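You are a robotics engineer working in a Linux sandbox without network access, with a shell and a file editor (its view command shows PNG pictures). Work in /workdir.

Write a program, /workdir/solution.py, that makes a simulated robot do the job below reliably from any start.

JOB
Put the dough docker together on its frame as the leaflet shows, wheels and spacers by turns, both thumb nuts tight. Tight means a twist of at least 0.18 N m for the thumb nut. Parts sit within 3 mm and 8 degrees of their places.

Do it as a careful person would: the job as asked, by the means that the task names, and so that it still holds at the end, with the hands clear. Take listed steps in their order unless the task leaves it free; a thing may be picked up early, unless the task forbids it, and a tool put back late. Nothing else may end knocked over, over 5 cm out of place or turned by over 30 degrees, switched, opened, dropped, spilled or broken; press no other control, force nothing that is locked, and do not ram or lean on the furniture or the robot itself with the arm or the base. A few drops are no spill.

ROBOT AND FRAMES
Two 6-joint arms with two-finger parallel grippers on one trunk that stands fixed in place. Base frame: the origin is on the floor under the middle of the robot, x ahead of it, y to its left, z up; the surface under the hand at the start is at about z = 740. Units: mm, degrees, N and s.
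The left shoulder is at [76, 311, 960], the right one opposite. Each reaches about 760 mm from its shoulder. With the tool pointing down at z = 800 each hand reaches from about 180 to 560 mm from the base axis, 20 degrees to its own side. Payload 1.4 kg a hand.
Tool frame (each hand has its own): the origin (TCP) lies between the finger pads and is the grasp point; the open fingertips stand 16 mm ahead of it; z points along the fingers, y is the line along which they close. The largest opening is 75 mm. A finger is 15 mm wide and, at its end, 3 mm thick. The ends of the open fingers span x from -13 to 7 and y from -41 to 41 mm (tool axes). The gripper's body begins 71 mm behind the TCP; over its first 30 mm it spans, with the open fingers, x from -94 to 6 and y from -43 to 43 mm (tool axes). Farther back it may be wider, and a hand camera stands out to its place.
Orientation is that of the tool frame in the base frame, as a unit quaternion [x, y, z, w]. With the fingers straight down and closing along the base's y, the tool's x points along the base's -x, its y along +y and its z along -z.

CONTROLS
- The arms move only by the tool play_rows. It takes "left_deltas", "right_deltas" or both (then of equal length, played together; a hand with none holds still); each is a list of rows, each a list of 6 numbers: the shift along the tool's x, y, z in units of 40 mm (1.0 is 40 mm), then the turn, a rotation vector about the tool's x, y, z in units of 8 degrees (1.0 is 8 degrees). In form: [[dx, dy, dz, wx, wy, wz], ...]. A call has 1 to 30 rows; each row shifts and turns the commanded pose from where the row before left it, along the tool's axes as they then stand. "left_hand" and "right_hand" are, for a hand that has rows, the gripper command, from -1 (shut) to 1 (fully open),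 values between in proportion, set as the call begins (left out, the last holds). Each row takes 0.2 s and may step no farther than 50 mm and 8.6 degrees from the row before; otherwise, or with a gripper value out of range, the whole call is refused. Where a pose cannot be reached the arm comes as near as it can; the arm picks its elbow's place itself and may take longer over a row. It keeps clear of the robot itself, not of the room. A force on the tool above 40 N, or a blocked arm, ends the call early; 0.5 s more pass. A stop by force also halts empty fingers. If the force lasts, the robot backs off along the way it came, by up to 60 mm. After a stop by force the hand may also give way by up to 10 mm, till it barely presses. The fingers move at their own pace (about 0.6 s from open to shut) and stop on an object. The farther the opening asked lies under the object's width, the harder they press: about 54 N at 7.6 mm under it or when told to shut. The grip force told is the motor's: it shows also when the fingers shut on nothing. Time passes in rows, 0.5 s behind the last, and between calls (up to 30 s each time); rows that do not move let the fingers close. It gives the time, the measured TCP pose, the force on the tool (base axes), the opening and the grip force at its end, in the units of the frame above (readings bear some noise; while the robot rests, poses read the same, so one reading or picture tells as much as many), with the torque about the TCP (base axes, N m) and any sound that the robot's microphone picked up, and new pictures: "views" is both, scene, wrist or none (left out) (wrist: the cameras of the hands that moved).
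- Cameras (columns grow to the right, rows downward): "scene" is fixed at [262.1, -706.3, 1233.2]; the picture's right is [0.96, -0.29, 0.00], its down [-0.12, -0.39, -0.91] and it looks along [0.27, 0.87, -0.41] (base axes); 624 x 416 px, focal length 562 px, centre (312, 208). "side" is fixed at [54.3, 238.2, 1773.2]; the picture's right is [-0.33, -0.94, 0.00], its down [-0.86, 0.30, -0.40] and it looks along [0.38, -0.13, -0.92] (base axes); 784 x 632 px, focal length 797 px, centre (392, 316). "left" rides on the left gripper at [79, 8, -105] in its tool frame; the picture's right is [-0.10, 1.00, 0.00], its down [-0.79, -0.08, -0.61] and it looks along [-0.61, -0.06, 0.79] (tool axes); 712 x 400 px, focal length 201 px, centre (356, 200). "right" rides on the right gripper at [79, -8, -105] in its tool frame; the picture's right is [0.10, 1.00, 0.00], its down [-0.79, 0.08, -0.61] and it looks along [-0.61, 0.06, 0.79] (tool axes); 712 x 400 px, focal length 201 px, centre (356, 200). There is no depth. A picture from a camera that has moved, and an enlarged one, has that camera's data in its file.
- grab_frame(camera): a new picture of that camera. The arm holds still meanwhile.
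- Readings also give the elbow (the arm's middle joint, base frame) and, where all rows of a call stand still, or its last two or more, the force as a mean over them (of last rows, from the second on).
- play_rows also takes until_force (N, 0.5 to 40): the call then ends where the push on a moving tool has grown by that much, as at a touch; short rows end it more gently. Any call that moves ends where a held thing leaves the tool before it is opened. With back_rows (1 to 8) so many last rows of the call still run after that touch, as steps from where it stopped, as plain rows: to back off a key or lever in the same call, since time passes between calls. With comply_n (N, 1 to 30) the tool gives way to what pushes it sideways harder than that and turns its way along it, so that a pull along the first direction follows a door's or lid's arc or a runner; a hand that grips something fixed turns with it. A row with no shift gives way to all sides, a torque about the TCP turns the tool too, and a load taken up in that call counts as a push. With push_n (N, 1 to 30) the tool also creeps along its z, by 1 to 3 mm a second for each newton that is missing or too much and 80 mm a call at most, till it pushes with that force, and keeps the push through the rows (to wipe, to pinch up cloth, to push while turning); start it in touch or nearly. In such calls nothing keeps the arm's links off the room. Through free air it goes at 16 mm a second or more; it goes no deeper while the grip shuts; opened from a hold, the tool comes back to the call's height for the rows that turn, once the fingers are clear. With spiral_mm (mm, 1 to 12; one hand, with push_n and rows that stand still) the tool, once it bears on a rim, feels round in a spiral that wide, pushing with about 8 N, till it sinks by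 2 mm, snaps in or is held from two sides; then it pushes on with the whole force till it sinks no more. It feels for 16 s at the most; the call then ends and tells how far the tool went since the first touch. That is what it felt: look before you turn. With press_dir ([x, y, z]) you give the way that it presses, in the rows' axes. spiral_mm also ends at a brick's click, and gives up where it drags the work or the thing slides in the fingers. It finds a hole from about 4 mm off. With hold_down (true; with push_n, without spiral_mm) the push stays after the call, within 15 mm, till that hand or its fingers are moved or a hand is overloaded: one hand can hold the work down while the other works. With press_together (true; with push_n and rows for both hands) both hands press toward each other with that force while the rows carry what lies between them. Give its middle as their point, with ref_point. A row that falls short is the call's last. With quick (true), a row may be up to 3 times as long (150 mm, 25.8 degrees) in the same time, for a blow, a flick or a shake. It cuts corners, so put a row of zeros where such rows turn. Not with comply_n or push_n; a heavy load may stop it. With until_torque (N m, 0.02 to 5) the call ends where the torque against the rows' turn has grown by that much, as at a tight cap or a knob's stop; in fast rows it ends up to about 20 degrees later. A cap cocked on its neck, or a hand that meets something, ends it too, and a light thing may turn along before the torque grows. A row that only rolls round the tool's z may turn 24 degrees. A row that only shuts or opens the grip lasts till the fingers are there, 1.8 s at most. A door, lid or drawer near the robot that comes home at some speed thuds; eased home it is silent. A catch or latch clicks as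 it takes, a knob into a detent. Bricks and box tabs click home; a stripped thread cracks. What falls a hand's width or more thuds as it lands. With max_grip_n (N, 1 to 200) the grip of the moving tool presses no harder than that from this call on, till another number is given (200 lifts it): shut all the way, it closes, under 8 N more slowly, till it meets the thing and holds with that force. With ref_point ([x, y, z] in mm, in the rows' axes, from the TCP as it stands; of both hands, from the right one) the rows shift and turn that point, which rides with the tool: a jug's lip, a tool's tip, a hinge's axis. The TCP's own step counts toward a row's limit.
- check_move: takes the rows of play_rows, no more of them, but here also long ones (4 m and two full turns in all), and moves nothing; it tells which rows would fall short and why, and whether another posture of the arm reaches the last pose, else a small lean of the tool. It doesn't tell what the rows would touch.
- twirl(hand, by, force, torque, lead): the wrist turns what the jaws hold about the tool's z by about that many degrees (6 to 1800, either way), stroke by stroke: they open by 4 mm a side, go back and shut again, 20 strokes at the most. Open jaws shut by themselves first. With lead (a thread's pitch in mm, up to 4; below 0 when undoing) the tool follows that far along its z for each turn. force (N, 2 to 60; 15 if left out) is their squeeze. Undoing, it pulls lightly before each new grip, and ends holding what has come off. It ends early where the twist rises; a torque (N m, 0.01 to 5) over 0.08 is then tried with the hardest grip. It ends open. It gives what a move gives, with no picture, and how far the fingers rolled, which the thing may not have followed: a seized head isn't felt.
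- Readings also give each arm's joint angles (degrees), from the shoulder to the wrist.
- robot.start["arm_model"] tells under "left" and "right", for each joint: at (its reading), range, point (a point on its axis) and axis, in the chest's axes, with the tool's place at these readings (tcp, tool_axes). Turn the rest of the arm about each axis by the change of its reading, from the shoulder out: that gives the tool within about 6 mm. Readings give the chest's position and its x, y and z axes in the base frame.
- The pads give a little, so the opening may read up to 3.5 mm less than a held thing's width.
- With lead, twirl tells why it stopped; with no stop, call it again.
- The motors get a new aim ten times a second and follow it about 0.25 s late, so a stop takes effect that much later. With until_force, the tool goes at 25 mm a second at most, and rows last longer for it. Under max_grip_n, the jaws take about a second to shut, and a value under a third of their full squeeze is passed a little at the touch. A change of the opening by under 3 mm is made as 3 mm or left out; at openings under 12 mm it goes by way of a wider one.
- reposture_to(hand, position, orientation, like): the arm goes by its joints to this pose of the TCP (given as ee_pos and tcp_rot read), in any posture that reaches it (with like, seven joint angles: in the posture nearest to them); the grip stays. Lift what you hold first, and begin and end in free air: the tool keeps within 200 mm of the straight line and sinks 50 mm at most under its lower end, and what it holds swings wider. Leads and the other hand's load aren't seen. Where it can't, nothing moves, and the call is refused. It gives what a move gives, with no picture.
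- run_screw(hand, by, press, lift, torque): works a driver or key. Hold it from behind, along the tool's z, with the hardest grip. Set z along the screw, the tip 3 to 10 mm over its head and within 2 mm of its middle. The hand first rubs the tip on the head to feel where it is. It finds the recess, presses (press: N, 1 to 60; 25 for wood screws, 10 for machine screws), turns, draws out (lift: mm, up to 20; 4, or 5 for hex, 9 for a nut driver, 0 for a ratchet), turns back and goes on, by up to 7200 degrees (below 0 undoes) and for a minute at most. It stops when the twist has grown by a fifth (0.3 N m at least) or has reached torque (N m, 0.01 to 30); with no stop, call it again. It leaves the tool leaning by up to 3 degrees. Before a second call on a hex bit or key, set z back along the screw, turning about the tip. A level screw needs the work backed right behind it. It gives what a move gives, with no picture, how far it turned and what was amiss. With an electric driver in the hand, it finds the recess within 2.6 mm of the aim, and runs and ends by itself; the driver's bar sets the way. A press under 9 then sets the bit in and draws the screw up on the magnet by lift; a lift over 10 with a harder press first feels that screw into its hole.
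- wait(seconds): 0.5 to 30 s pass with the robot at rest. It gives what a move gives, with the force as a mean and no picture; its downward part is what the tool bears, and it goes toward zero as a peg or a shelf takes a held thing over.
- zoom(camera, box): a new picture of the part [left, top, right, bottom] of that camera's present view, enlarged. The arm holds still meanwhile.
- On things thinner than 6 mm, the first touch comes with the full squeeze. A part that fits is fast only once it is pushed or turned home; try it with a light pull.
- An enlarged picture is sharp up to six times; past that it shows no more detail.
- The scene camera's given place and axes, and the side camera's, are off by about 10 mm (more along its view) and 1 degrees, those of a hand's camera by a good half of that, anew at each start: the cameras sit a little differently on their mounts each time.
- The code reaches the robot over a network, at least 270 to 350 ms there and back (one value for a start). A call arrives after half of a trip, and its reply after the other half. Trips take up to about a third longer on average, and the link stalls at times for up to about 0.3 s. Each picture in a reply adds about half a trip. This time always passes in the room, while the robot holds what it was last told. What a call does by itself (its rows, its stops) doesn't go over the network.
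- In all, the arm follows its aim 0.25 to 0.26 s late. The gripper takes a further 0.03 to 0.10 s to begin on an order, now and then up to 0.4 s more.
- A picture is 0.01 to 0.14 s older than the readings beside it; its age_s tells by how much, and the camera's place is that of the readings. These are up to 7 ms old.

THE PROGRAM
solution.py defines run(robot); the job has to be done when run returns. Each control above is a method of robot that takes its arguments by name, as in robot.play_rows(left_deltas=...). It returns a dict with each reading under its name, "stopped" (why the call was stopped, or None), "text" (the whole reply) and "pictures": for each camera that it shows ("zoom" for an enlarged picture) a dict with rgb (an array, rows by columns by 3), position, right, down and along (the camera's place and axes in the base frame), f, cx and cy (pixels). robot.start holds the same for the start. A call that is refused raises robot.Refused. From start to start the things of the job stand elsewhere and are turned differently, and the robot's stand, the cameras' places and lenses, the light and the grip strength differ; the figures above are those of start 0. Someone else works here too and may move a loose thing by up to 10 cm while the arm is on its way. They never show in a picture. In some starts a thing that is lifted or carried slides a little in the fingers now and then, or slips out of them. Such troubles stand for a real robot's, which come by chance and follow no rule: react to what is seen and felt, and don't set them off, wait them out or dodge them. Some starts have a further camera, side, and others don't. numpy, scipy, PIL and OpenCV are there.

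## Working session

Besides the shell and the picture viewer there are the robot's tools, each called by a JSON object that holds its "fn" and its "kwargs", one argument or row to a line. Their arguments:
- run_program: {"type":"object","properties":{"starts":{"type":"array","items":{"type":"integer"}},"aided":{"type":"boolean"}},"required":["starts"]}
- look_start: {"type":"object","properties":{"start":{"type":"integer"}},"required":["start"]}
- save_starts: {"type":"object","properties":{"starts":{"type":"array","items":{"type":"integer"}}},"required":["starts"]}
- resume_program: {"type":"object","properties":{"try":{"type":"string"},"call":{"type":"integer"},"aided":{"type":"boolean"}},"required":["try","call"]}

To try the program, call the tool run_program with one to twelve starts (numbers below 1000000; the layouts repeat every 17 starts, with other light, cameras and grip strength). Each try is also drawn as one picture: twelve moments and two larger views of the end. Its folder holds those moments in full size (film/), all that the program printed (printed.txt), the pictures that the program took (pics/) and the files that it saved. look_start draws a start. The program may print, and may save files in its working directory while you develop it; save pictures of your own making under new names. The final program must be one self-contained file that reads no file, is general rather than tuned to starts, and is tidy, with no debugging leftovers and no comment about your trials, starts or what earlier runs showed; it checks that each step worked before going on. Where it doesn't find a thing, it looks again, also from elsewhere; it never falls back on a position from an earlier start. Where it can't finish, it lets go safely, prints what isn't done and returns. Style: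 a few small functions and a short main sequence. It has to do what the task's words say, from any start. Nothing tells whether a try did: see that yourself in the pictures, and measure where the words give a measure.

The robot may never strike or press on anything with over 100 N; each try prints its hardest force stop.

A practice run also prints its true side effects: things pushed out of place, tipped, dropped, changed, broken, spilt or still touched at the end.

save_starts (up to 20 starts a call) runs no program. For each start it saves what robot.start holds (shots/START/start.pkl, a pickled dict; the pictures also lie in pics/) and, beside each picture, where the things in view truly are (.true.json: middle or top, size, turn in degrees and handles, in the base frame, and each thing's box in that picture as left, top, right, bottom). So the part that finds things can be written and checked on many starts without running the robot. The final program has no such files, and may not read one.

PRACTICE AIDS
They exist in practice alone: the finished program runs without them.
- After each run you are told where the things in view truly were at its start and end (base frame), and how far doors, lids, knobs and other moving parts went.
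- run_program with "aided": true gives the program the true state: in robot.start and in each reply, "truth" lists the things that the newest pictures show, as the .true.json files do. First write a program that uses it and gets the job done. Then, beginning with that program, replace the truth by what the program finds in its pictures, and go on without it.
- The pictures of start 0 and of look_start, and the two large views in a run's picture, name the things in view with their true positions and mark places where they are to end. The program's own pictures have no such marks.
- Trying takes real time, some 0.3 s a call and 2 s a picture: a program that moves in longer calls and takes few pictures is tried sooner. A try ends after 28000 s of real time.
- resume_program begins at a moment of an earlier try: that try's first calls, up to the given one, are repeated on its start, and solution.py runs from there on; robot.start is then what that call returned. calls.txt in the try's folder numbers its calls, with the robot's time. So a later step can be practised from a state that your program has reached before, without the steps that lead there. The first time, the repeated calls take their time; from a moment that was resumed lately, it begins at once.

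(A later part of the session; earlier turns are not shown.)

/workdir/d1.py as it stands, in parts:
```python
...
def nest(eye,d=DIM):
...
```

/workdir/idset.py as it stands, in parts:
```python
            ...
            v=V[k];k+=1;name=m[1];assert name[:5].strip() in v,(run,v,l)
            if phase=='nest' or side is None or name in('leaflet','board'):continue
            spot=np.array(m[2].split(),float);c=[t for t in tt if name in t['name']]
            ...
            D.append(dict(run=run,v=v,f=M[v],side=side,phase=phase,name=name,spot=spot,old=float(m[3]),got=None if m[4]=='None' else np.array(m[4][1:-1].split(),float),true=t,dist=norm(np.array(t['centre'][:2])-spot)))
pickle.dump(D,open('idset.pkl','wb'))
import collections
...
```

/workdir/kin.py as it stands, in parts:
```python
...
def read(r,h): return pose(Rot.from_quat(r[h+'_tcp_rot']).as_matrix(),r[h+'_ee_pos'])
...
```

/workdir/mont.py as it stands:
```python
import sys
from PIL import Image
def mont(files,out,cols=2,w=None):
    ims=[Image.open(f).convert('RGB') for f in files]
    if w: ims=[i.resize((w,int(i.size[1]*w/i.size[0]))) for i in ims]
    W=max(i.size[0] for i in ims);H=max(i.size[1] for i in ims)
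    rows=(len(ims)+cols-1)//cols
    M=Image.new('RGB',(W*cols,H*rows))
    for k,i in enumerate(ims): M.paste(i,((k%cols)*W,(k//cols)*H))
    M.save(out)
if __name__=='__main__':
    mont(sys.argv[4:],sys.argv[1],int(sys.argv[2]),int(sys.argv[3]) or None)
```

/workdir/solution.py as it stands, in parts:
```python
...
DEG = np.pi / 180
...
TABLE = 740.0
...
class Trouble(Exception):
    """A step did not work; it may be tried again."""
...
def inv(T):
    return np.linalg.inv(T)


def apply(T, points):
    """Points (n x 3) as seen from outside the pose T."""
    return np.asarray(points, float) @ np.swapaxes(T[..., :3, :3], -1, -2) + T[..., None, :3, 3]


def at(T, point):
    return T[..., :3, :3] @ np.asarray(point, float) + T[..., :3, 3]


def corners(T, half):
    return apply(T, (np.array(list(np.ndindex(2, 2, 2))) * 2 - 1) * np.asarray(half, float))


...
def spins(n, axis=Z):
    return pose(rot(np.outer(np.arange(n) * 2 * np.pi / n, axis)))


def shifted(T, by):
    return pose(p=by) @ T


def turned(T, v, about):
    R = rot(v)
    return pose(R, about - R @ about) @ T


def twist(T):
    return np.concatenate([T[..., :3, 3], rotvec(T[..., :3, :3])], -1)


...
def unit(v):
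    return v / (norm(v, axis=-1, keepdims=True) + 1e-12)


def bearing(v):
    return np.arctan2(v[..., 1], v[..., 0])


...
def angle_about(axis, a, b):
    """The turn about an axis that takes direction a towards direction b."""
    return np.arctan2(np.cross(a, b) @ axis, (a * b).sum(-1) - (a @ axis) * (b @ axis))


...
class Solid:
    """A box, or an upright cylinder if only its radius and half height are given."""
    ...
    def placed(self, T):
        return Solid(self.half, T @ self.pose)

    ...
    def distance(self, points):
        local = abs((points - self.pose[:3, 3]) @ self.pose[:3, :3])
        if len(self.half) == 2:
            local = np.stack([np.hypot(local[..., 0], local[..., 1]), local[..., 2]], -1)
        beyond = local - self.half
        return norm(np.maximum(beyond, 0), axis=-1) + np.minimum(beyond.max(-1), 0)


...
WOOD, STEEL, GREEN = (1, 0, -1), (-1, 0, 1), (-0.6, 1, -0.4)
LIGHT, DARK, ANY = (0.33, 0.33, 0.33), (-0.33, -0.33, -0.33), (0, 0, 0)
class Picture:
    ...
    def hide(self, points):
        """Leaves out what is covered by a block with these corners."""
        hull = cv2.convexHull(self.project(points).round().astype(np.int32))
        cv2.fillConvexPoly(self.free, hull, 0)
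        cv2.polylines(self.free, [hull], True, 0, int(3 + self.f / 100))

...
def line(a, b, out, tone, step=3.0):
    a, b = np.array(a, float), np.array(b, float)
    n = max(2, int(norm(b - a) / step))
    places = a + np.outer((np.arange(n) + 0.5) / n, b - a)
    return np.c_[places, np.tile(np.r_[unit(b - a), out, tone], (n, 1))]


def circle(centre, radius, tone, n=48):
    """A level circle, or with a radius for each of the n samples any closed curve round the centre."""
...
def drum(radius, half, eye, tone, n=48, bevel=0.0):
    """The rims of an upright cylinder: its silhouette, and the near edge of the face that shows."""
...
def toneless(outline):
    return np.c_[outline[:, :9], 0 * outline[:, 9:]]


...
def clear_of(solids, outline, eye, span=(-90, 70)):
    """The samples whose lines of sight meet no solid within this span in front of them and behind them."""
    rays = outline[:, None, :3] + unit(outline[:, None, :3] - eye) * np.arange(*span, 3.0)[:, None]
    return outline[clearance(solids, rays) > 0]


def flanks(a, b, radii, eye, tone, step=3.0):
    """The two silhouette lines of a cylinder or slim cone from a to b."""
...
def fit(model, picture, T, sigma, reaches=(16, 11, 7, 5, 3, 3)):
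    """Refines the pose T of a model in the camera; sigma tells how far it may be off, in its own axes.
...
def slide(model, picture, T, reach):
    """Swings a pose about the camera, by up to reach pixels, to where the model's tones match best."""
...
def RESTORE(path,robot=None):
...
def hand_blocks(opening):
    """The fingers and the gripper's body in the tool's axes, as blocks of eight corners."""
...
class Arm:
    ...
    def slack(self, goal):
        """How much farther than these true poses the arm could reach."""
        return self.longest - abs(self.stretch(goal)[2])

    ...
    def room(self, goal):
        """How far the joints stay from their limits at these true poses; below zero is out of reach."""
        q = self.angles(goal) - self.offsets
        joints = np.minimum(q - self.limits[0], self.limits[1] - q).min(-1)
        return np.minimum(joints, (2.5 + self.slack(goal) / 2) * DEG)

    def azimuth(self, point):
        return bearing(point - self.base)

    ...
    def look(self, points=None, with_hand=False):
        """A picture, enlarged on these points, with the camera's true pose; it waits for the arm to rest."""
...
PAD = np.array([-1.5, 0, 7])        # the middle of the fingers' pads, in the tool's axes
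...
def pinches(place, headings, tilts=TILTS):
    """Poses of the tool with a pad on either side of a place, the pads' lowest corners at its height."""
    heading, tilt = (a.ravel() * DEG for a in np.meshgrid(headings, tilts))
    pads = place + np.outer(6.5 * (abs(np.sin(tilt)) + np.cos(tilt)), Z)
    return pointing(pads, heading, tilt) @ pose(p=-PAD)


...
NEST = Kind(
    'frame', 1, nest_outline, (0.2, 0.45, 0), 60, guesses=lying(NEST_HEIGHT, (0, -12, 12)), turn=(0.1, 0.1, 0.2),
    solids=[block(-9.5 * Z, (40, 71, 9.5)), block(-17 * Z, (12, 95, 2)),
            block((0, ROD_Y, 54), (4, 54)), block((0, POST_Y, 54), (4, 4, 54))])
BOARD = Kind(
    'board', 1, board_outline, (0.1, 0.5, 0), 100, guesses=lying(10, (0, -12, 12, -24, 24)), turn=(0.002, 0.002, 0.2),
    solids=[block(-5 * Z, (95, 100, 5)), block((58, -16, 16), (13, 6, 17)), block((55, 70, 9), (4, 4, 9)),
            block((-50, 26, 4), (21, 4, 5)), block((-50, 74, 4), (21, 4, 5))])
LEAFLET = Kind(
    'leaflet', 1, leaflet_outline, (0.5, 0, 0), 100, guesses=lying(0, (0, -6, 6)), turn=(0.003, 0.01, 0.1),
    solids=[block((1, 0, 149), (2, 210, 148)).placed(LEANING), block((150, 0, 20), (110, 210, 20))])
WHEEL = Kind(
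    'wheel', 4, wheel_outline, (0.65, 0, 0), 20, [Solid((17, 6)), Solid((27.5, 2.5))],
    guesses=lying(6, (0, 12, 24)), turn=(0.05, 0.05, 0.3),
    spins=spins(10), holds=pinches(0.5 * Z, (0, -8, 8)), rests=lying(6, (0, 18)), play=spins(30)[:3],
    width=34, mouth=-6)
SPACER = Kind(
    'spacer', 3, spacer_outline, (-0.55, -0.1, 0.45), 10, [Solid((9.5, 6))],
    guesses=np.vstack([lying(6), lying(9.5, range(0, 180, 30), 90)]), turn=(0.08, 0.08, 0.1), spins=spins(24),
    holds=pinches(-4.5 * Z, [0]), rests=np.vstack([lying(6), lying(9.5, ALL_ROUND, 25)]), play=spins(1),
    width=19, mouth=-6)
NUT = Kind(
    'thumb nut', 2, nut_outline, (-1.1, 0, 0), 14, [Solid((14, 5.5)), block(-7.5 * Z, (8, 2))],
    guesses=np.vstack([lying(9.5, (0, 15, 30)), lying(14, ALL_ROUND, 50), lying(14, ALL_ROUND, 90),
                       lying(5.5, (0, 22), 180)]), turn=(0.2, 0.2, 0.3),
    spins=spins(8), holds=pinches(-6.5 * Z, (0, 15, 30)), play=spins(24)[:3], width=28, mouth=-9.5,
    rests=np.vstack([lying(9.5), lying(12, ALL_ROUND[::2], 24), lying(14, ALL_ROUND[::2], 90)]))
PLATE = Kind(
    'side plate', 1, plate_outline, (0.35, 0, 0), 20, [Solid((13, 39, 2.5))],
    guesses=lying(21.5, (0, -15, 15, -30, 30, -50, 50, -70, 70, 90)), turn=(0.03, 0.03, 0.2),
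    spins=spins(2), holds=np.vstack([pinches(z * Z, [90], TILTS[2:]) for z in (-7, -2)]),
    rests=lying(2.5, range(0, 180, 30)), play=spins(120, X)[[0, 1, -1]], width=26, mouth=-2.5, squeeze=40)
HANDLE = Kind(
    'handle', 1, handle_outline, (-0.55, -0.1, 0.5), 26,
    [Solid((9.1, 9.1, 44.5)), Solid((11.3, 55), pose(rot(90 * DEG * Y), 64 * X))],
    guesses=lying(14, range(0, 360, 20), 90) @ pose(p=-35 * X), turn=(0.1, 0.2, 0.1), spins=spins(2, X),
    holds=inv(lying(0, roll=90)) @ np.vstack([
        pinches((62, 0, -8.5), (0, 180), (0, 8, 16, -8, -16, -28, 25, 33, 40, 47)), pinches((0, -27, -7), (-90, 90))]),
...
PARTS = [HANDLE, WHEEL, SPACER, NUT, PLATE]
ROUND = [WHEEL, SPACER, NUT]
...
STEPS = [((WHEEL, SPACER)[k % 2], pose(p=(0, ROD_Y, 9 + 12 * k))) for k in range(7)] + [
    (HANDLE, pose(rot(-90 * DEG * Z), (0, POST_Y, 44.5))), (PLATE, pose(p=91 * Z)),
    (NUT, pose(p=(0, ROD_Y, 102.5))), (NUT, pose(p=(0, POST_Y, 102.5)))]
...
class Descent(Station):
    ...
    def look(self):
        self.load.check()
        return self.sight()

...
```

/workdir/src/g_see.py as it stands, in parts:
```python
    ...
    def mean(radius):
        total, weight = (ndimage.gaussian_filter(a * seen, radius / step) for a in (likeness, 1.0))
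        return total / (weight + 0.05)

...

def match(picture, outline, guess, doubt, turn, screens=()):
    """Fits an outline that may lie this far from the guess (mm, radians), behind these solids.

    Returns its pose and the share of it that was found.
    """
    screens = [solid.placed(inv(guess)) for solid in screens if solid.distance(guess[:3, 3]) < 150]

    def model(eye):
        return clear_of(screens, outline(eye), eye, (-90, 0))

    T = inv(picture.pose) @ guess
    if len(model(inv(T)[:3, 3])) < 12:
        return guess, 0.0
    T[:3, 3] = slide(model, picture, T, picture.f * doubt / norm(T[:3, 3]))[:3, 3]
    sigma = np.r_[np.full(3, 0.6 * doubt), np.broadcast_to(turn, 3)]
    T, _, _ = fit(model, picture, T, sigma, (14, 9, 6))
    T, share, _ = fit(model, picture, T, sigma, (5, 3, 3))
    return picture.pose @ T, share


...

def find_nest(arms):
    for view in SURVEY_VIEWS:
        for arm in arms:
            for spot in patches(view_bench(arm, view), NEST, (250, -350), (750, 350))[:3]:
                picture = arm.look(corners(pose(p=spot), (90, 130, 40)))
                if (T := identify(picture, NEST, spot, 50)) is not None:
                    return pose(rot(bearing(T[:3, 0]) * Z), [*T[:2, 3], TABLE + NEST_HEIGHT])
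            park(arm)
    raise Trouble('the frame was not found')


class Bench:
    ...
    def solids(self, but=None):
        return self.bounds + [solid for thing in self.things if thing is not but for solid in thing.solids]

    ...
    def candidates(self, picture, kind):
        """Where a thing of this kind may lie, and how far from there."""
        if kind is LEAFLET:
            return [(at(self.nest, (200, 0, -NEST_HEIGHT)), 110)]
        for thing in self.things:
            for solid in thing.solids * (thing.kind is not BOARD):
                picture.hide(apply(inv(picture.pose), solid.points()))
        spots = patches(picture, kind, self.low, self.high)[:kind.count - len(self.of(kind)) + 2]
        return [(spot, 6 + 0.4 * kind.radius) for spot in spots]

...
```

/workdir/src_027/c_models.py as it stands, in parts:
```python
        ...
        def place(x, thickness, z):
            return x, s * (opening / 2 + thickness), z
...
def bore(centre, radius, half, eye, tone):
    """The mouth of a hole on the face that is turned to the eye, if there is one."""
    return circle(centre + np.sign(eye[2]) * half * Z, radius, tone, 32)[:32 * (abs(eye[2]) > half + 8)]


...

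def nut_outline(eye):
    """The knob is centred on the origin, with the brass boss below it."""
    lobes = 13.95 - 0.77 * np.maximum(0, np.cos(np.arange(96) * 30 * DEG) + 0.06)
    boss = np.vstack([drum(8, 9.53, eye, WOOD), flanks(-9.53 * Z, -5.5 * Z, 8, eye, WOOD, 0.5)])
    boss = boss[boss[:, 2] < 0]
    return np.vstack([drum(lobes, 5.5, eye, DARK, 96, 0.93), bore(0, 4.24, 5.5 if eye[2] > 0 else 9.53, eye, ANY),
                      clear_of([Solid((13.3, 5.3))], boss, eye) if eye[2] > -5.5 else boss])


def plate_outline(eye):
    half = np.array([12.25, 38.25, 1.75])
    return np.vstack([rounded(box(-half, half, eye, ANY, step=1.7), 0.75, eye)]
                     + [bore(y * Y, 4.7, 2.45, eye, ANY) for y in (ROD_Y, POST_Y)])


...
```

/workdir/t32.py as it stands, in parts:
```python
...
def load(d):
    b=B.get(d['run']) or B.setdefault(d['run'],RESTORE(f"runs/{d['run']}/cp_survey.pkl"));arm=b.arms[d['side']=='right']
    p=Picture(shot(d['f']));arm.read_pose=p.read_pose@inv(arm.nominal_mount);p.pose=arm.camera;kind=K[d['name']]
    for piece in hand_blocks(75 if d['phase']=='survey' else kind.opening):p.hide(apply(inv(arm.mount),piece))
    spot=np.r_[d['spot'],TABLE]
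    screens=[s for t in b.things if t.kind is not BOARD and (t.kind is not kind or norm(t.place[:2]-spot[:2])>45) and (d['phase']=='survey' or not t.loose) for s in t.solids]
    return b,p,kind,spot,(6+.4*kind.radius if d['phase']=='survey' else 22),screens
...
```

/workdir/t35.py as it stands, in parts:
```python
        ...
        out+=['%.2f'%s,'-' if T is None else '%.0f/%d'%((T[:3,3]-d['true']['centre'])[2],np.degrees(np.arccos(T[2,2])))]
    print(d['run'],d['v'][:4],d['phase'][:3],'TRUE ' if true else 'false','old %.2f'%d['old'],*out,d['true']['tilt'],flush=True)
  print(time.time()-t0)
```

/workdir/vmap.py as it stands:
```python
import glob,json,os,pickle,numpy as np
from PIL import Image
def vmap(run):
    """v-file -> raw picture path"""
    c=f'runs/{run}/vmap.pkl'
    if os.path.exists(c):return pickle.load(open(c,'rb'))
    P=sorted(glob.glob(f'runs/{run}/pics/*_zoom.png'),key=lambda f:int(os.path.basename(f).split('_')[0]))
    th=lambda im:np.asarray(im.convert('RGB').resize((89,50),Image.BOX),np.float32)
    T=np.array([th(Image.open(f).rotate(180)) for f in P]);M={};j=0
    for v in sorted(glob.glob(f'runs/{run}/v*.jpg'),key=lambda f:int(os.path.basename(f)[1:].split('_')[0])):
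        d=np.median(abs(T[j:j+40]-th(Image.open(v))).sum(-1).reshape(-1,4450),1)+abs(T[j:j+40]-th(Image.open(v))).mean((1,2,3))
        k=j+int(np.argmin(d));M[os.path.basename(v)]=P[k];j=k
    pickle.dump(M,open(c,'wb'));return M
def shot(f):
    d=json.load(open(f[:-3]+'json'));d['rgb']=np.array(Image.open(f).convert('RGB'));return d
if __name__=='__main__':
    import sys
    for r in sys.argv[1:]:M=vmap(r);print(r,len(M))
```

```bash
cd /workdir; python3 mont.py a.png 2 712 runs/027_start4/v137_tips.jpg runs/027_start4/v150_tips.jpg runs/027_start4/v153_tips.jpg runs/027_start4/v154_m_handl.jpg && echo ok
```

```text
ok
```

View /workdir/a.png

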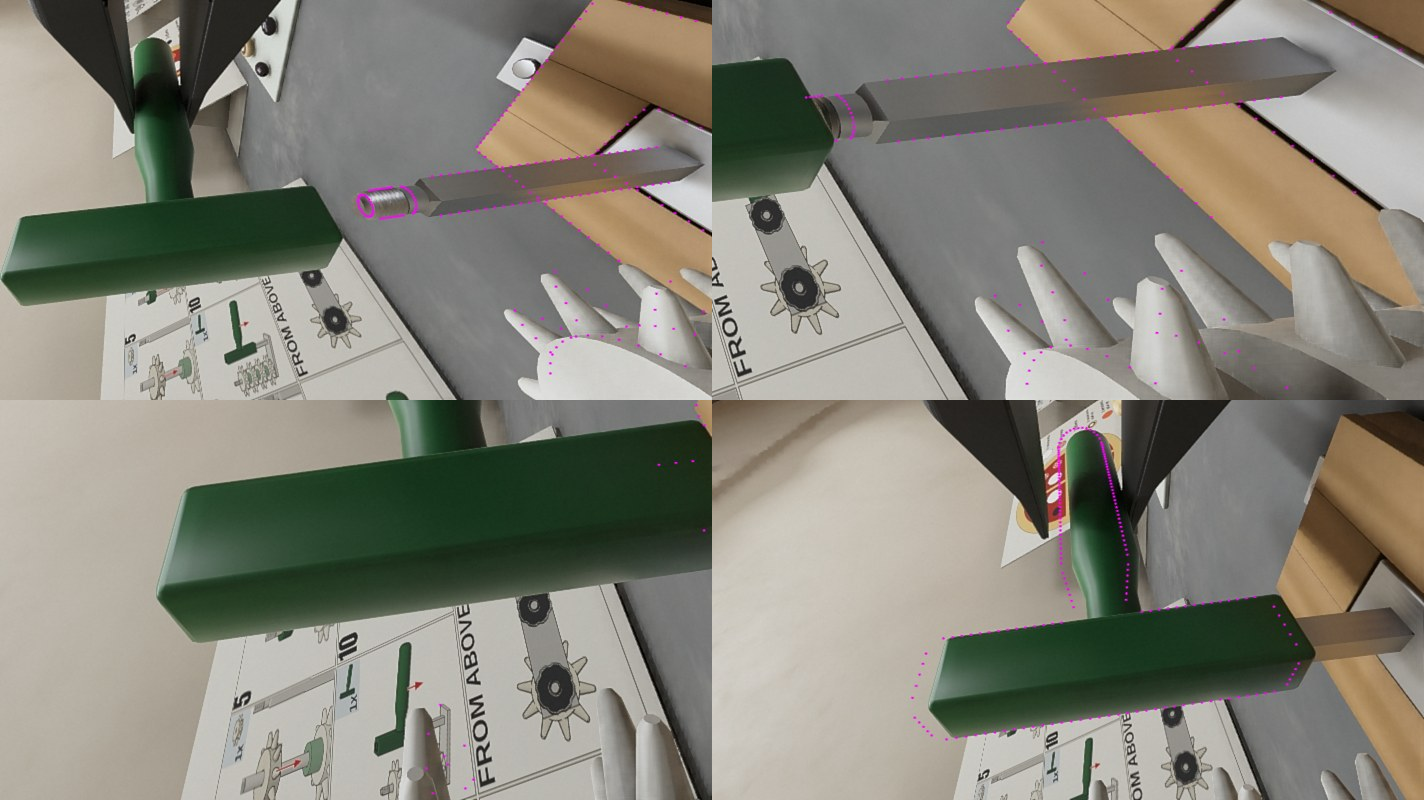

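```bash
cd /workdir; awk '/plan th/{n=1} n' runs/027_start7/log.txt | grep -v -E "turned|probe|sight|stroke|found|  measure thumb nut 0.9" | cut -c1-170 | head -48; echo ======; awk '/TIGHT/{n=1} n' runs/027_start1/log.txt | cut -c1-170 | head -12; echo =====;  grep -B4 -A3 "does not sit" runs/027_start8/log.txt | cut -c1-200 | head -40
```

```text
plan th@427,71 r c1.8 t38 h5 t 683.40
  identify thumb nut [427.54  71.55] 0.66 [422.32  66.85 754.78]
  approach [-5.23 -4.7   5.26] 1.88 cost 0.72
  measure thumb nut 0.51 [ 2.21 -0.36 -2.09] [-1.53 -0.13 -0.86]
TROUBLE the thumb nut is not where it should be
plan th@422,66 r c1.8 t39 h21 t 703.80
  identify thumb nut [422.32  66.85] 0.63 [426.4   66.51 753.46]
  approach [ 4.08 -0.34  3.71] 1.53 cost 0.73
  at hold [ 0.52 -0.14  0.09]
  width 27.10
  descent cost 0.79 gap 1 heading 33.13
  peck [-0.27 -0.25 -5.64]
SEATED thumb nut t 739.00
CHECKPOINT latched9 call 551 time 739.00
  sweep left 17
  sweep right 17
TIGHT 23 14.37 14.37 t 1103.30
CHECKPOINT step9 call 747 time 1107.10
plan th@623,-50 r c2.4 t43 h47 t 1107.10
  identify thumb nut [623.2  -50.76] 0.61 [629.89 -58.88 753.18]
  approach [ 6.69 -8.12  3.29] 16.58 cost 1.88
plan th@629,-58 r c2.4 t45 h47 t 1110.30
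  identify thumb nut [629.89 -58.88] 0.79 [633.55 -56.59 751.04]
  approach [3.67 2.29 1.19] 2.63 cost 1.83
  at hold [33.21  9.16 55.7 ]
  width 27.30
  measure thumb nut 0.38 [2.01 2.01 3.74] [-0.53 -1.76  1.15]
TROUBLE the thumb nut is not where it should be
======
TIGHT 19 12.30 12.27 t 1844.20
CHECKPOINT step9 call 1356 time 1847.40
TROUBLE no thumb nut was found where a hand can take it
TROUBLE no thumb nut was found where a hand can take it
TROUBLE no thumb nut was found where a hand can take it
TROUBLE no thumb nut was found where a hand can take it
TROUBLE no thumb nut was found where a hand can take it
TROUBLE no thumb nut was found where a hand can take it
TROUBLE no thumb nut was found where a hand can take it
=====
   turned 16 25.90 [-2.61  1.93  2.62] [-0.05, 0.03, 0.06] [-4.6, -2.5, 0.2]
  sight 0.72 [ 1.85 -5.4   2.12] [-0.08  0.27 -0.12] miss [ 1.32 -0.22 -0.48] ('true', [0.0, -26.0, 57.0], 'tilts', 0, 0, 'yaws', 2.0, -90.0)
  measure thumb nut 0.97 [ 0.25  4.27 -0.74] [ 0.42 -0.34  7.63]
  found [0.18 4.28 6.14] 0.54
TROUBLE the thumb nut does not sit on its stud
  sweep left 17
  sweep right 17
  sight 0.82 [ 1.24 -4.46  3.12] [-0.04  0.33  0.12] miss [ 2.34 -0.1   2.14] ('true', [0.0, -26.0, 57.0], 'tilts', 0, 0, 'yaws', 2.0, -90.0)
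--
   turned 16 26.20 [-2.94  2.22  2.65] [-0.06, 0.05, 0.05] [-3.6, -2.1, 0.4]
  sight 0.59 [ 2.79 -5.37  1.37] [-0.    0.29  0.4 ] miss [1.25 0.65 0.07] ('true', [0.0, -26.0, 53.0], 'tilts', 0, 0, 'yaws', 110.0, -90.0)
  measure thumb nut 0.95 [-0.58  3.98 -0.2 ] [ 0.28 -0.44  6.8 ]
  found [-0.62  3.97  2.24] 0.52
TROUBLE the thumb nut does not sit on its stud
  sweep left 17
  sweep right 17
  sight 0.82 [ 0.55 -5.2   3.13] [0.15 0.13 0.14] miss [1.26 0.25 0.54] ('true', [0.0, -26.0, 53.0], 'tilts', 0, 0, 'yaws', 110.0, -90.0)
  sight 0.77 [ 0.74 -4.89  3.  ] [0.17 0.18 0.15] miss [1.25 0.25 0.54] ('true', [0.0, -26.0, 53.0], 'tilts', 0, 0, 'yaws', 110.0, -90.0)
  sight 0.50 [ 1.32 -4.52  3.42] [0.13 0.17 0.15] miss [ 2.   -0.6  -0.74] ('true', [0.0, -26.0, 53.0], 'tilts', 0, 0, 'yaws', 110.0, -90.0)
  measure thumb nut 0.96 [ 1.31  3.48 -3.17] [ 0.15 -0.31  7.17]
  found [1.27 3.49 0.82] 0.34
TROUBLE the thumb nut does not sit on its stud
  sweep left 17
  sweep right 17
  sight 0.79 [-1.94 -0.18  2.46] [ 0.35 -1.13  0.12] miss [ 1.96 -1.21 -0.39] ('true', [0.0, -26.0, 53.0], 'tilts', 0, 0, 'yaws', 110.0, -90.0)
```

```bash
cd /workdir; awk '/latched9/{n=1} n' runs/027_start14/log.txt | cut -c1-170 | head -40; echo; for s in 1 2 3 6 7 8 12; do grep "turned 16" runs/027_start$s/log.txt | sed 's/\[/ /g;s/\]/ /g;s/,/ /g' | awk -v s=$s '{m=sqrt($4^2+$5^2); if(m>M)M=m; z=$6; if(z>Z)Z=z; n++; t+=m} END{print s,n,"lat mean",t/n,"max",M,"zmax",Z}'; done
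```

```text
CHECKPOINT latched9 call 437 time 638.40
  sweep left 17
  sweep right 17
  sight 0.91 [ 2.66 -7.    2.36] [ 0.34 -0.3  -0.36] miss [ 1.63 -0.07  2.84] ('true', [-1.0, -26.0, 59.0], 'tilts', 0, 0, 'yaws', -4.0, -91.0)
  sight 0.76 [ 2.64 -6.94  2.46] [ 0.29 -0.29 -0.35] miss [ 1.63 -0.07  2.85] ('true', [-1.0, -26.0, 59.0], 'tilts', 0, 0, 'yaws', -4.0, -91.0)
  sight 0.72 [ 1.42 -8.23  2.33] [ 0.33 -0.29 -0.36] miss [-2.27  0.7  -5.97] ('true', [-1.0, -26.0, 59.0], 'tilts', 0, 0, 'yaws', -3.0, -91.0)
  measure thumb nut 0.97 [0.86 0.75 0.32] [-0.36 -0.04  0.53]
  found [0.88 0.74 9.49] 0.36
  stroke 0 depth 5.01
   turned 16 27.00 [10.76 -4.3  16.34] [0.0, 0.06, 0.05] [2.4, -2.4, 2.1]
   turned 16 26.50 [ 3.88  4.67 -3.73] [-0.05, -0.13, 0.12] [-3.0, 2.0, -1.2]
   turned 16 24.20 [ 3.69 -1.21  8.74] [-0.07, -0.11, 0.12] [-4.9, 3.0, 2.4]
   turned 16 0.00 [-8.93  9.55 -6.87] [0.03, -0.02, 0.04] [-4.6, 2.4, 0.2]
TROUBLE the fingers slipped off the thumb nut
  sweep left 17
  sweep right 17
  sight 0.62 [ 1.32 -3.8   2.07] [-0.06 -0.05 -0.05] miss [ -7.45   7.7  -13.03] ('true', [52.0, 37.0, -6.0], 'tilts', 95, 95, 'yaws', -35.0, -30.0)
  sight 0.43 [ 1.02 -3.79  2.44] [-0.04 -0.05 -0.05] miss [ -7.35   7.7  -12.92] ('true', [52.0, 37.0, -6.0], 'tilts', 95, 95, 'yaws', -35.0, -30.0)
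  sight 0.27 [ 0.96 -3.83  2.88] [-0.02 -0.05 -0.05] miss [-0.41 -0.51  0.81] ('true', [52.0, 37.0, -6.0], 'tilts', 95, 95, 'yaws', -35.0, -30.0)
  measure thumb nut 0.42 [ 0.92 -3.66  0.46] [ 0.57  1.51 27.64]
TROUBLE the thumb nut is not where it should be
  sweep left 17
  sweep right 17
  sight 0.53 [ 2.79 -6.84  0.96] [0.93 0.62 0.2 ] miss [ 0.93 -1.13  4.98] ('true', [52.0, 37.0, -6.0], 'tilts', 95, 95, 'yaws', -35.0, -30.0)
TROUBLE the frame is not to be seen in its nest
  sweep left 17
  sweep right 17
  sight 0.51 [ 2.1  -5.57 -0.92] [ 0.49 -0.37  0.22] miss [0.7  0.21 1.54] ('true', [52.0, 37.0, -6.0], 'tilts', 95, 95, 'yaws', -35.0, -30.0)
TROUBLE the frame is not to be seen in its nest
  sweep left 17
  sweep right 17
  sight 0.50 [ 3.64 -5.53 -1.03] [0.6  0.57 0.14] miss [-0.35  0.32  3.41] ('true', [52.0, 37.0, -6.0], 'tilts', 95, 95, 'yaws', -35.0, -30.0)
TROUBLE the frame is not to be seen in its nest
  sweep left 17
  sweep right 17
  sight 0.53 [ 3.12 -7.58  2.58] [0.38 0.41 0.16] miss [ 1.37 -1.08  7.42] ('true', [52.0, 37.0, -6.0], 'tilts', 95, 95, 'yaws', -35.0, -30.0)
TROUBLE the frame is not to be seen in its nest
  sweep left 17
  sweep right 17
  sight 0.50 [ 3.1  -5.37 -2.05] [ 0.31 -0.11  0.11] miss [ 0.77 -1.42  0.98] ('true', [52.0, 37.0, -6.0], 'tilts', 95, 95, 'yaws', -35.0, -30.0)

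1 19 lat mean 1.22112 max 2.64428 zmax 2.95
3 25 lat mean 1.01396 max 2.67675 zmax 5.8
6 38 lat mean 1.7318 max 3.00027 zmax 4.5
7 23 lat mean 0.721631 max 1.39431 zmax 2.72
8 44 lat mean 2.49522 max 4.51402 zmax 5.17
12 44 lat mean 1.44724 max 3.42773 zmax 3.75awk: cmd. line:1: fatal: division by zero attempted
```

```bash
cd /workdir; cat > t36.py <<'EOF'
exec(open('solution.py').read())
for run in('027_start14','027_start8','027_start12','027_start4','012_start9'):
    b=RESTORE(f'runs/{run}/cp_survey.pkl')
    for k in(9,10):
        seat=STEPS[k][1];out=[]
        for arm in b.arms:
            az=(arm.azimuth(at(b.nest,seat[:3,3]))-bearing(b.nest[:3,0]))/DEG
            for tilt in(38,43,47,52):
                t=b.nest@pinches(seat[:3,3]-4.5*Z,az+7*np.arange(8,-9,-1),[tilt]);s=arm.slack(t)
                out.append('%s%d:%d..%d(%d)'%(arm.side[0],tilt,s.min(),s.max(),(arm.room(t)>3*DEG).sum()))
        print(run,b.nest[:2,3].round(),k,' '.join(out))
EOF
python3 t36.py
```

```text
027_start14 [503. -47.] 9 l38:26..84(17) l43:38..105(17) l47:46..122(17) l52:57..142(17) r38:49..106(17) r43:60..128(17) r47:68..144(17) r52:79..165(17)
027_start14 [503. -47.] 10 l38:-4..52(15) l43:6..73(17) l47:15..90(17) l52:26..110(17) r38:72..130(17) r43:82..151(17) r47:91..168(17) r52:101..188(17)
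027_start8 [502. -68.] 9 l38:14..71(17) l43:25..93(17) l47:34..109(17) l52:45..129(17) r38:58..116(17) r43:69..138(17) r47:78..154(17) r52:88..174(17)
027_start8 [502. -68.] 10 l38:-16..40(13) l43:-5..61(15) l47:3..77(17) l52:14..97(17) r38:81..140(17) r43:92..161(17) r47:100..178(17) r52:111..198(17)
027_start12 [501.  33.] 9 l38:68..126(17) l43:78..147(17) l47:87..164(17) l52:97..184(17) r38:6..63(17) r43:17..84(17) r47:26..101(17) r52:37..121(17)
027_start12 [501.  33.] 10 l38:43..101(17) l43:54..122(17) l47:63..139(17) l52:73..159(17) r38:36..94(17) r43:47..115(17) r47:56..132(17) r52:67..152(17)
027_start4 [558. -42.] 9 l38:-12..44(13) l43:-1..65(15) l47:7..81(17) l52:18..101(17) r38:2..59(17) r43:13..81(17) r47:22..97(17) r52:33..117(17)
027_start4 [558. -42.] 10 l38:-42..14(7) l43:-31..35(11) l47:-22..51(13) l52:-11..70(15) r38:23..81(17) r43:34..102(17) r47:43..118(17) r52:54..138(17)
012_start9 [548. -12.] 9 l38:9..66(17) l43:20..87(17) l47:29..104(17) l52:39..123(17) r38:-5..51(15) r43:5..72(17) r47:14..89(17) r52:25..108(17)
012_start9 [548. -12.] 10 l38:-17..39(13) l43:-6..60(15) l47:2..76(17) l52:13..96(17) r38:19..77(17) r43:30..98(17) r47:39..114(17) r52:50..134(17)
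```

```bash
cd /workdir; for s in 1 3 6 7 8 12; do echo == $s; grep -E "probe|TIGHT" runs/027_start$s/log.txt | awk '/probe/{printf "%s@%s ",$2,$3} /TIGHT/{print "->",$0}'; done; grep -B14 "TIGHT" runs/027_start12/log.txt | grep -v -E "sight|measure|found" | tail -14 | cut -c1-200
```

```text
== 1
0.17@12.30 0.19@12.30 0.17@12.30 0.82@12.30 -> TIGHT 19 12.30 12.27 t 1844.20
== 3
0.54@14.64 0.36@14.64 0.16@14.64 0.24@14.64 0.77@14.64 -> TIGHT 25 14.64 14.95 t 1191.20
== 6
0.12@12.94 0.18@12.94 0.20@12.94 0.22@12.94 0.67@12.94 -> TIGHT 19 12.94 12.60 t 448.80
0.10@11.89 0.19@11.89 0.21@11.89 0.61@11.89 -> TIGHT 19 11.89 12.26 t 765.60
== 7
0.29@14.37 0.64@14.37 -> TIGHT 23 14.37 14.37 t 1103.30
== 8
0.10@12.77 0.13@12.77 0.35@12.77 0.47@12.77 0.39@12.77 0.27@12.77 0.13@12.77 0.29@12.77 0.54@13.16 0.48@13.16 0.57@13.16 -> TIGHT 6 13.16 13.00 t 1079.50
0.13@12.83 0.13@12.83 0.10@12.83 0.21@12.83 0.14@13.22 0.10@13.22 0.12@13.22 0.21@13.22 0.20@13.22 0.35@13.22 0.24@13.22 0.25@13.22 0.23@13.22 0.28@13.22 0.26@13.22 0.37@13.22 0.29@13.22 0.34@13.22 0.35@13.22 0.50@13.22 0.52@13.61 0.46@13.61 0.47@13.61 0.61@13.61 -> TIGHT 22 13.61 13.85 t 1507.20
== 12
0.10@13.24 0.10@13.24 0.28@13.24 0.20@13.24 0.20@13.24 0.29@13.24 0.40@13.24 0.41@13.24 0.68@13.24 -> TIGHT 21 13.24 12.13 t 1003.70
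0.12@12.88 0.13@12.88 0.14@12.88 0.30@12.88 0.26@12.88 0.20@12.88 0.20@12.88 0.28@12.88 0.30@12.88 0.23@12.88 0.14@12.88 0.21@12.88 0.37@12.88 0.34@12.88 0.29@12.88 0.33@12.88 0.46@13.27 0.42@13.27 0.36@13.27 0.52@13.27 0.39@13.27 0.42@13.27 0.39@13.27 0.50@13.27 0.36@13.27 0.37@13.27 0.27@13.27 0.52@13.27 0.41@13.27 0.84@13.27 -> TIGHT 22 13.27 14.19 t 1449.20
TIGHT 21 13.24 12.13 t 1003.70
--
    probe 0.36 13.27 ('true', [1.0, 26.0, 50.0], 'tilts', 0, 0, 'yaws', 162.0, -91.0)
   turned 10 26.80 [ 0.31 -0.38 -1.14] [-0.23, 0.01, 0.47] [-2.2, 0.2, -0.1]
    probe 0.37 13.27 ('true', [1.0, 26.0, 50.0], 'tilts', 0, 0, 'yaws', 160.0, -91.0)
   turned 11 26.40 [ 0.92 -0.12 -1.68] [-0.22, 0.05, 0.37] [-5.1, 1.4, 0.0]
    probe 0.27 13.27 ('true', [0.0, 26.0, 50.0], 'tilts', 0, 0, 'yaws', 160.0, -91.0)
   turned 12 25.90 [ 1.48 -1.3  -1.17] [-0.24, 0.01, 0.62] [-0.8, -1.0, -0.5]
    probe 0.52 13.27 ('true', [0.0, 26.0, 50.0], 'tilts', 0, 0, 'yaws', 159.0, -91.0)
   turned 13 25.70 [ 2.3  -1.59 -1.14] [-0.17, -0.15, 0.51] [-2.4, -0.9, -0.4]
    probe 0.41 13.27 ('true', [1.0, 26.0, 50.0], 'tilts', 0, 0, 'yaws', 156.0, -91.0)
   turned 14 26.10 [ 1.97 -1.65 -1.27] [-0.07, -0.12, 0.94] [-5.5, 0.0, 0.3]
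    probe 0.84 13.27 ('true', [1.0, 26.0, 50.0], 'tilts', 0, 0, 'yaws', 154.0, -91.0)
TIGHT 22 13.27 14.19 t 1449.20
```

```bash
cd /workdir; python3 - <<'EOF'
import re
def sub(f,a,b,n=1):
    s=open(f).read();assert s.count(a)>=1,(f,a);open(f,'w').write(s.replace(a,b) if n==0 else s.replace(a,b,n))
s=open('src/c_models.py').read()
a=s.index('def nut_outline');b=s.index('def plate_outline')
s=s[:a]+'''def nut_outline(eye):
    """The knob is centred on the origin, with the brass boss below it."""
    lobes = 13.95 - 0.77 * np.maximum(0, np.cos(np.arange(96) * 30 * DEG) + 0.06)
    knob, rim = drum(lobes, 5.5, eye, DARK, 96, 0.93), circle(0, lobes, DARK, 96)[:, :3]
    sideways = angle_about(Z, -eye, rim - eye)
    sides = [line(p - 4.5 * Z, p + 4.5 * Z, unit(p), DARK, 0.9) for p in rim[[sideways.argmin(), sideways.argmax()]]]
    boss = np.vstack([drum(8, 9.53, eye, WOOD), flanks(-9.53 * Z, -5.5 * Z, 8, eye, WOOD, 0.5)])
    boss = boss[boss[:, 2] < 0]
    return np.vstack([knob[knob[:, 9:].any(1)], *sides[:2 * (norm(eye[:2]) > 20 + abs(eye[2]) / 3)],
                      bore(0, 4.24, 5.5, eye, DARK) if eye[2] > 0 else bore(0, 4.24, 9.53, eye, ANY),
                      clear_of([Solid((13.3, 5.3))], boss, eye) if eye[2] > -5.5 else boss])


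'''+s[b:]
open('src/c_models.py','w').write(s)
s=open('src/g_see.py').read()
a=s.index('def match(');b=s.index('def find_nest')
s=s[:a]+'''def match(picture, outline, guess, doubt, turn, screens=(), strict=False):
    """Fits an outline that may lie this far from the guess (mm, radians), behind these solids.

    Returns its pose and the share of it that was found; unless strict, edges of any tone count in the end.
    """
    screens = [solid.placed(inv(guess)) for solid in screens if solid.distance(guess[:3, 3]) < 150]

    def model(eye):
        return clear_of(screens, outline(eye), eye, (-90, 0))

    T = inv(picture.pose) @ guess
    shown, whole = model(inv(T)[:3, 3]), outline(inv(T)[:3, 3])
    if len(shown) < 12:
        return guess, 0.0
    middle = at(T, shown[:, :3].mean(0))
    T[:3, 3] = slide(model, picture, T, picture.f * doubt / max(middle[2], 0.5 * norm(middle)))[:3, 3]
    sigma = np.r_[np.full(3, 0.6 * doubt), np.broadcast_to(turn, 3)]
    T, _, _ = fit(model, picture, T, sigma, (14, 9, 6))
    T, share, _ = fit(model if strict else lambda eye: toneless(model(eye)), picture, T, sigma, (5, 3, 3))
    return picture.pose @ T, share * min(1, len(shown) / len(whole) / 0.7)


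def search(picture, outline, guesses, doubt, turn, screens):
    """Matches one guess after another until one fits well; returns the best pose and its share."""
    best, most = None, 0
    for guess in guesses:
        T, share = match(picture, outline, guess, doubt, turn, screens)
        if share > most + 0.03 or best is None:
            best, most = T, share
        if most > 0.85:
            break
    return best, most


def refine(picture, kind, T, doubt, screens, pivot, turns=spins(1)):
    """Searches near a pose: in these turns, then nearer and farther, then swung about a pivot."""
    guesses = [*T @ turns, *shifted(T, np.outer([-0.04, 0.04], (T - picture.pose)[:3, 3]))]
    guesses += [turned(T, angle * DEG * axis, pivot) for angle in (10, -10, 20, -20, 30, -30) for axis in T[:3, :3].T]
    return search(picture, lambda eye: toneless(kind.outline(eye)), guesses, doubt, (0.04, 0.04, 0.06), screens)


def identify(picture, kind, spot, doubt, screens=(), last=None):
    """The pose of a thing that lies near a spot as it last did or in one of its usual ways; or None."""
    guesses = [last] * (last is not None) + list(shifted(kind.guesses, spot))
    T, share = search(picture, kind.outline, guesses, doubt, kind.turn, screens)
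    if kind in PARTS and 0.5 < share < 0.8:
        T, share = refine(picture, kind, T, 4, screens, T[:3, 3])
    DBG('  identify', kind.name, spot[:2], share, T[:3, 3])
    SHOW(picture, T, kind.outline, 'id_' + kind.name[:5])
    if share < 0.7 or not -25 < apply(T, kind.hull)[:, 2].min() - TABLE < 45:
        return None
    return T @ spins(2, X)[1] if kind in (WHEEL, SPACER, PLATE) and T[2, 2] < -0.3 else T


def close_up(arm, kind, T, doubt):
    return arm.look(np.vstack([apply(shifted(T, d), kind.hull) for d in corners(np.eye(4), (doubt + 3,) * 3)]))


def measure(arm, kind, T, doubt=4, screens=(), turns=spins(1)):
    """The pose of a part at the fingers that is close to where it is expected, in one of these turns."""
    picture = close_up(arm, kind, T, doubt)
    seen, share = refine(picture, kind, T, doubt, screens, at(arm.pose, PAD), turns)
    DBG('  measure', kind.name, share, (seen - T)[:3, 3], np.degrees(twist(inv(T) @ seen)[3:]))
    SHOW(picture, seen, kind.outline, 'm_' + kind.name[:5])
    if share < 0.62:
        raise Trouble(f'the {kind.name} is not where it should be')
    return seen


'''+s[b:]
s=s.replace('(spot, 6 + 0.4 * kind.radius)','(spot, 12 + 0.4 * kind.radius)')
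open('src/g_see.py','w').write(s)
sub('idset.py',"if phase=='nest' or side is None or name in('leaflet','board'):continue","""if phase=='nest':side='left'
            if side is None:continue
            if name in('leaflet','board','frame'):
                spot=np.array(m[2].split(),float);D.append(dict(run=run,v=v,f=M[v],side=side,phase=phase,name=name,spot=spot,old=float(m[3]),got=None if m[4]=='None' else np.array(m[4][1:-1].split(),float),true=None,dist=0 if m[4]!='None' else 99));continue""")
EOF
./build.sh && python3 idset.py >/dev/null && cat > t37.py <<'EOF'
exec(open('solution.py').read())
from vmap import *
import sys
D=pickle.load(open('idset.pkl','rb'));K={k.name:k for k in PARTS+[NEST,BOARD,LEAFLET]};B={};LAST=[]
def DBG(*a):LAST[:]=a
def SHOW(*a):pass
def load(d):
    b=B.get(d['run']) or B.setdefault(d['run'],RESTORE(f"runs/{d['run']}/cp_survey.pkl"));arm=b.arms[d['side']=='right']
    p=Picture(shot(d['f']));arm.read_pose=p.read_pose@inv(arm.nominal_mount);p.pose=arm.camera if d['phase']!='nest' else p.read_pose;kind=K[d['name']]
    for piece in hand_blocks(75 if d['phase']!='revise' else kind.opening):p.hide(apply(inv(arm.mount),piece))
    spot=np.r_[d['spot'],TABLE]
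    screens=[s for t in b.things if t.kind is not BOARD and (t.kind is not kind or (kind in ROUND and norm(t.place[:2]-spot[:2])>30)) and (d['phase']=='survey' and (kind in PARTS and (t.kind not in PARTS or PARTS.index(t.kind)<=PARTS.index(kind))) or t.kind is NEST) for s in t.solids]
    return b,p,kind,spot,(110 if kind is LEAFLET else 50 if kind is NEST else 12+.4*kind.radius if d['phase']=='survey' else 22),screens
if __name__=='__main__':
  for d in [d for d in D if d['name'][:4] in sys.argv[1].split(',')][int(sys.argv[2])::int(sys.argv[3])]:
    if d['phase']=='revise' and d['name']=='handle':continue
    b,p,kind,spot,doubt,screens=load(d);t0=time.time()
    T=identify(p,kind,spot,doubt,screens);true=d['dist']<(60 if kind is HANDLE else 30) or d['got'] is not None and kind is not NUT and d['old']>.7
    print(d['name'][:4],d['run'],d['v'][:4],d['phase'][:3],'TRUE' if true else 'false','old %.2f'%d['old'],'%.2f'%LAST[3],'None' if T is None else 'z%.0f/t%d'%(T[2,3],np.degrees(np.arccos(T[2,2]))),d['true'] and (d['true']['centre'][2],d['true']['tilt']),'%.1fs'%(time.time()-t0),flush=True)
EOF
(timeout 570 python3 t37.py thum,fram,boar,leaf 0 1 > o1.txt) & (timeout 570 python3 t37.py hand,side,whee,spac 0 2 > o2.txt) ; wait; cat o1.txt o2.txt > o3.txt; for k in thum fram boar leaf hand side whee spac; do grep "^$k.*TRUE" o3.txt | sort -k8,8n | head -7;  grep "^$k.*false" o3.txt | sort -k8,8nr | head -4; echo; done
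```

```text
thum 027_start6 v058 rev TRUE old 0.58 0.57 None (757.0, 0) 2.7s
thum 027_start6 v060 rev TRUE old 0.61 0.59 None (757.0, 0) 2.6s
thum 012_start13 v015 sur TRUE old 0.81 0.81 z757/t1 (757.0, 0) 1.6s
thum 019_start5 v016 sur TRUE old 0.79 0.82 z744/t1 (747.0, 0) 1.2s
thum 019_start14 v014 sur TRUE old 0.87 0.83 z750/t1 (747.0, 0) 0.9s
thum 027_start8 v015 sur TRUE old 0.85 0.83 z758/t0 (757.0, 0) 1.9s
thum 019_start6 v014 sur TRUE old 0.84 0.86 z748/t2 (747.0, 0) 0.1s
thum 012_start14 v019 sur false old 0.55 0.74 z759/t54 (757.0, 0) 3.3s
thum 019_start14 v013 sur false old 0.55 0.74 z755/t90 (757.0, 0) 1.6s
thum 027_start3 v022 sur false old 0.66 0.70 z737/t56 (757.0, 0) 3.7s
thum 027_start14 v015 sur false old 0.58 0.69 None (757.0, 0) 1.8s

fram 027_start14 v002 nes TRUE old 0.69 0.84 z765/t5 None 0.1s
fram 013_start2 v002 nes TRUE old 0.90 0.91 z765/t0 None 0.1s
fram 012_start10 v003 nes TRUE old 0.92 0.93 z766/t3 None 0.1s
fram 027_start2 v002 nes TRUE old 0.92 0.93 z765/t0 None 0.1s
fram 012_start1 v002 nes TRUE old 0.93 0.94 z771/t1 None 0.1s
fram 012_start15 v002 nes TRUE old 0.91 0.94 z757/t1 None 0.1s
fram 012_start9 v002 nes TRUE old 0.94 0.94 z781/t3 None 0.1s
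fram 019_start14 v001 nes false old 0.55 0.61 None None 0.1s
fram 019_start6 v002 nes false old 0.55 0.59 None None 0.1s
fram 027_start6 v002 nes false old 0.58 0.59 None None 0.2s
fram 013_start2 v001 nes false old 0.55 0.56 None None 0.2s

boar 019_start5 v004 sur TRUE old 0.86 0.89 z748/t0 None 0.0s
boar 019_start8 v003 sur TRUE old 0.90 0.91 z750/t0 None 0.0s
boar 027_start8 v003 sur TRUE old 0.89 0.91 z749/t0 None 0.0s
boar 012_start1 v004 sur TRUE old 0.89 0.94 z751/t0 None 0.0s
boar 012_start9 v004 sur TRUE old 0.94 0.96 z750/t0 None 0.0s
boar 027_start1 v004 sur TRUE old 0.90 0.96 z750/t0 None 0.0s
boar 027_start4 v004 sur TRUE old 0.92 0.96 z753/t0 None 0.1s

leaf 027_start1 v003 sur TRUE old 0.82 0.86 z737/t0 None 0.0s
leaf 027_start6 v004 sur TRUE old 0.88 0.87 None None 0.0s
leaf 012_start1 v003 sur TRUE old 0.91 0.91 z763/t0 None 0.1s
leaf 019_start6 v004 sur TRUE old 0.92 0.92 z730/t0 None 0.0s
leaf 027_start12 v003 sur TRUE old 0.93 0.93 z733/t0 None 0.0s
leaf 027_start4 v003 sur TRUE old 0.93 0.93 z745/t0 None 0.0s
leaf 012_start12 v003 sur TRUE old 0.94 0.94 z733/t0 None 0.0s
leaf 012_start16 v003 sur false old 0.55 0.76 None None 0.1s

hand 012_start15 v005 sur TRUE old 0.71 0.80 z729/t88 (760.0, 90) 2.9s
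hand 012_start9 v005 sur TRUE old 0.77 0.83 z743/t88 (751.0, 87) 1.7s
hand 013_start7 v119 sur TRUE old 0.84 0.86 z737/t84 (761.0, 87) 1.1s
hand 012_start0 v005 sur TRUE old 0.85 0.88 z754/t86 (761.0, 87) 0.6s
hand 027_start4 v157 sur TRUE old 0.81 0.89 z763/t93 (758.0, 76) 1.7s
hand 013_start3 v005 sur TRUE old 0.90 0.92 z746/t87 (751.0, 87) 0.4s
hand 012_start10 v006 sur TRUE old 0.90 0.93 z748/t90 (760.0, 90) 0.3s
hand 013_start7 v136 sur false old 0.67 0.77 z735/t78 (761.0, 87) 2.6s

side 019_start5 v021 sur TRUE old 0.94 0.41 None (761.0, 0) 0.5s
side 027_start6 v015 sur TRUE old 0.70 0.68 None (761.0, 0) 1.6s
side 019_start6 v122 rev TRUE old 0.64 0.71 z749/t2 (761.0, 0) 0.8s
side 019_start6 v126 rev TRUE old 0.60 0.72 z744/t3 (761.0, 0) 0.8s
side 027_start3 v026 sur TRUE old 0.98 0.75 z726/t4 (761.0, 0) 1.7s
side 019_start6 v130 rev TRUE old 0.67 0.76 z754/t4 (761.0, 0) 0.8s
side 027_start6 v025 sur TRUE old 0.89 0.91 z761/t0 (761.0, 0) 0.1s
side 019_start6 v015 sur false old 0.70 0.61 None (761.0, 0) 1.0s
side 019_start5 v019 sur false old 0.55 0.60 None (761.0, 0) 1.2s
side 012_start10 v037 sur false old 0.55 0.58 None (761.0, 0) 1.5s
side 027_start6 v017 sur false old 0.70 0.56 None (761.0, 0) 1.8s

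whee 013_start11 v017 rev TRUE old 0.55 0.12 None (746.0, 0) 0.3s
whee 012_start0 v007 sur TRUE old 0.55 0.60 None (746.0, 0) 2.3s
whee 027_start14 v010 sur TRUE old 0.58 0.70 z745/t0 (746.0, 0) 2.2s
whee 012_start10 v032 sur TRUE old 0.55 0.71 z743/t1 (746.0, 0) 1.9s
whee 027_start2 v006 sur TRUE old 0.58 0.71 z740/t0 (746.0, 0) 2.2s
whee 013_start7 v018 sur TRUE old 0.61 0.76 z745/t0 (746.0, 0) 2.1s
whee 012_start14 v008 sur TRUE old 0.69 0.77 z744/t0 (746.0, 0) 1.9s
whee 012_start0 v011 sur false old 0.55 0.45 None (746.0, 0) 0.3s
whee 012_start10 v021 sur false old 0.55 0.45 None (746.0, 0) 0.3s
whee 012_start10 v030 sur false old 0.55 0.45 None (746.0, 0) 0.3s
whee 012_start13 v020 sur false old 0.55 0.42 None (746.0, 0) 0.2s

spac 013_start3 v057 rev TRUE old 0.55 0.31 None (746.0, 0) 0.4s
spac 012_start16 v025 sur TRUE old 0.55 0.35 None (746.0, 0) 0.6s
spac 027_start7 v033 rev TRUE old 0.58 0.54 None (746.0, 0) 1.4s
spac 012_start13 v024 sur TRUE old 0.72 0.91 z732/t0 (746.0, 0) 0.7s
spac 012_start10 v014 sur TRUE old 0.86 0.93 z743/t0 (746.0, 0) 0.1s
spac 027_start14 v019 sur TRUE old 0.92 0.93 z741/t0 (746.0, 0) 0.1s
spac 012_start15 v019 sur TRUE old 1.00 0.97 z745/t0 (746.0, 0) 0.1s
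spac 012_start16 v023 sur false old 0.55 0.55 None (746.0, 0) 1.7s
spac 012_start15 v023 sur false old 0.55 0.46 None (746.0, 0) 0.6s
spac 012_start15 v021 sur false old 0.55 0.44 None (746.0, 0) 0.6s
spac 012_start16 v015 sur false old 0.55 0.00 None (746.0, 0) 0.0s
```

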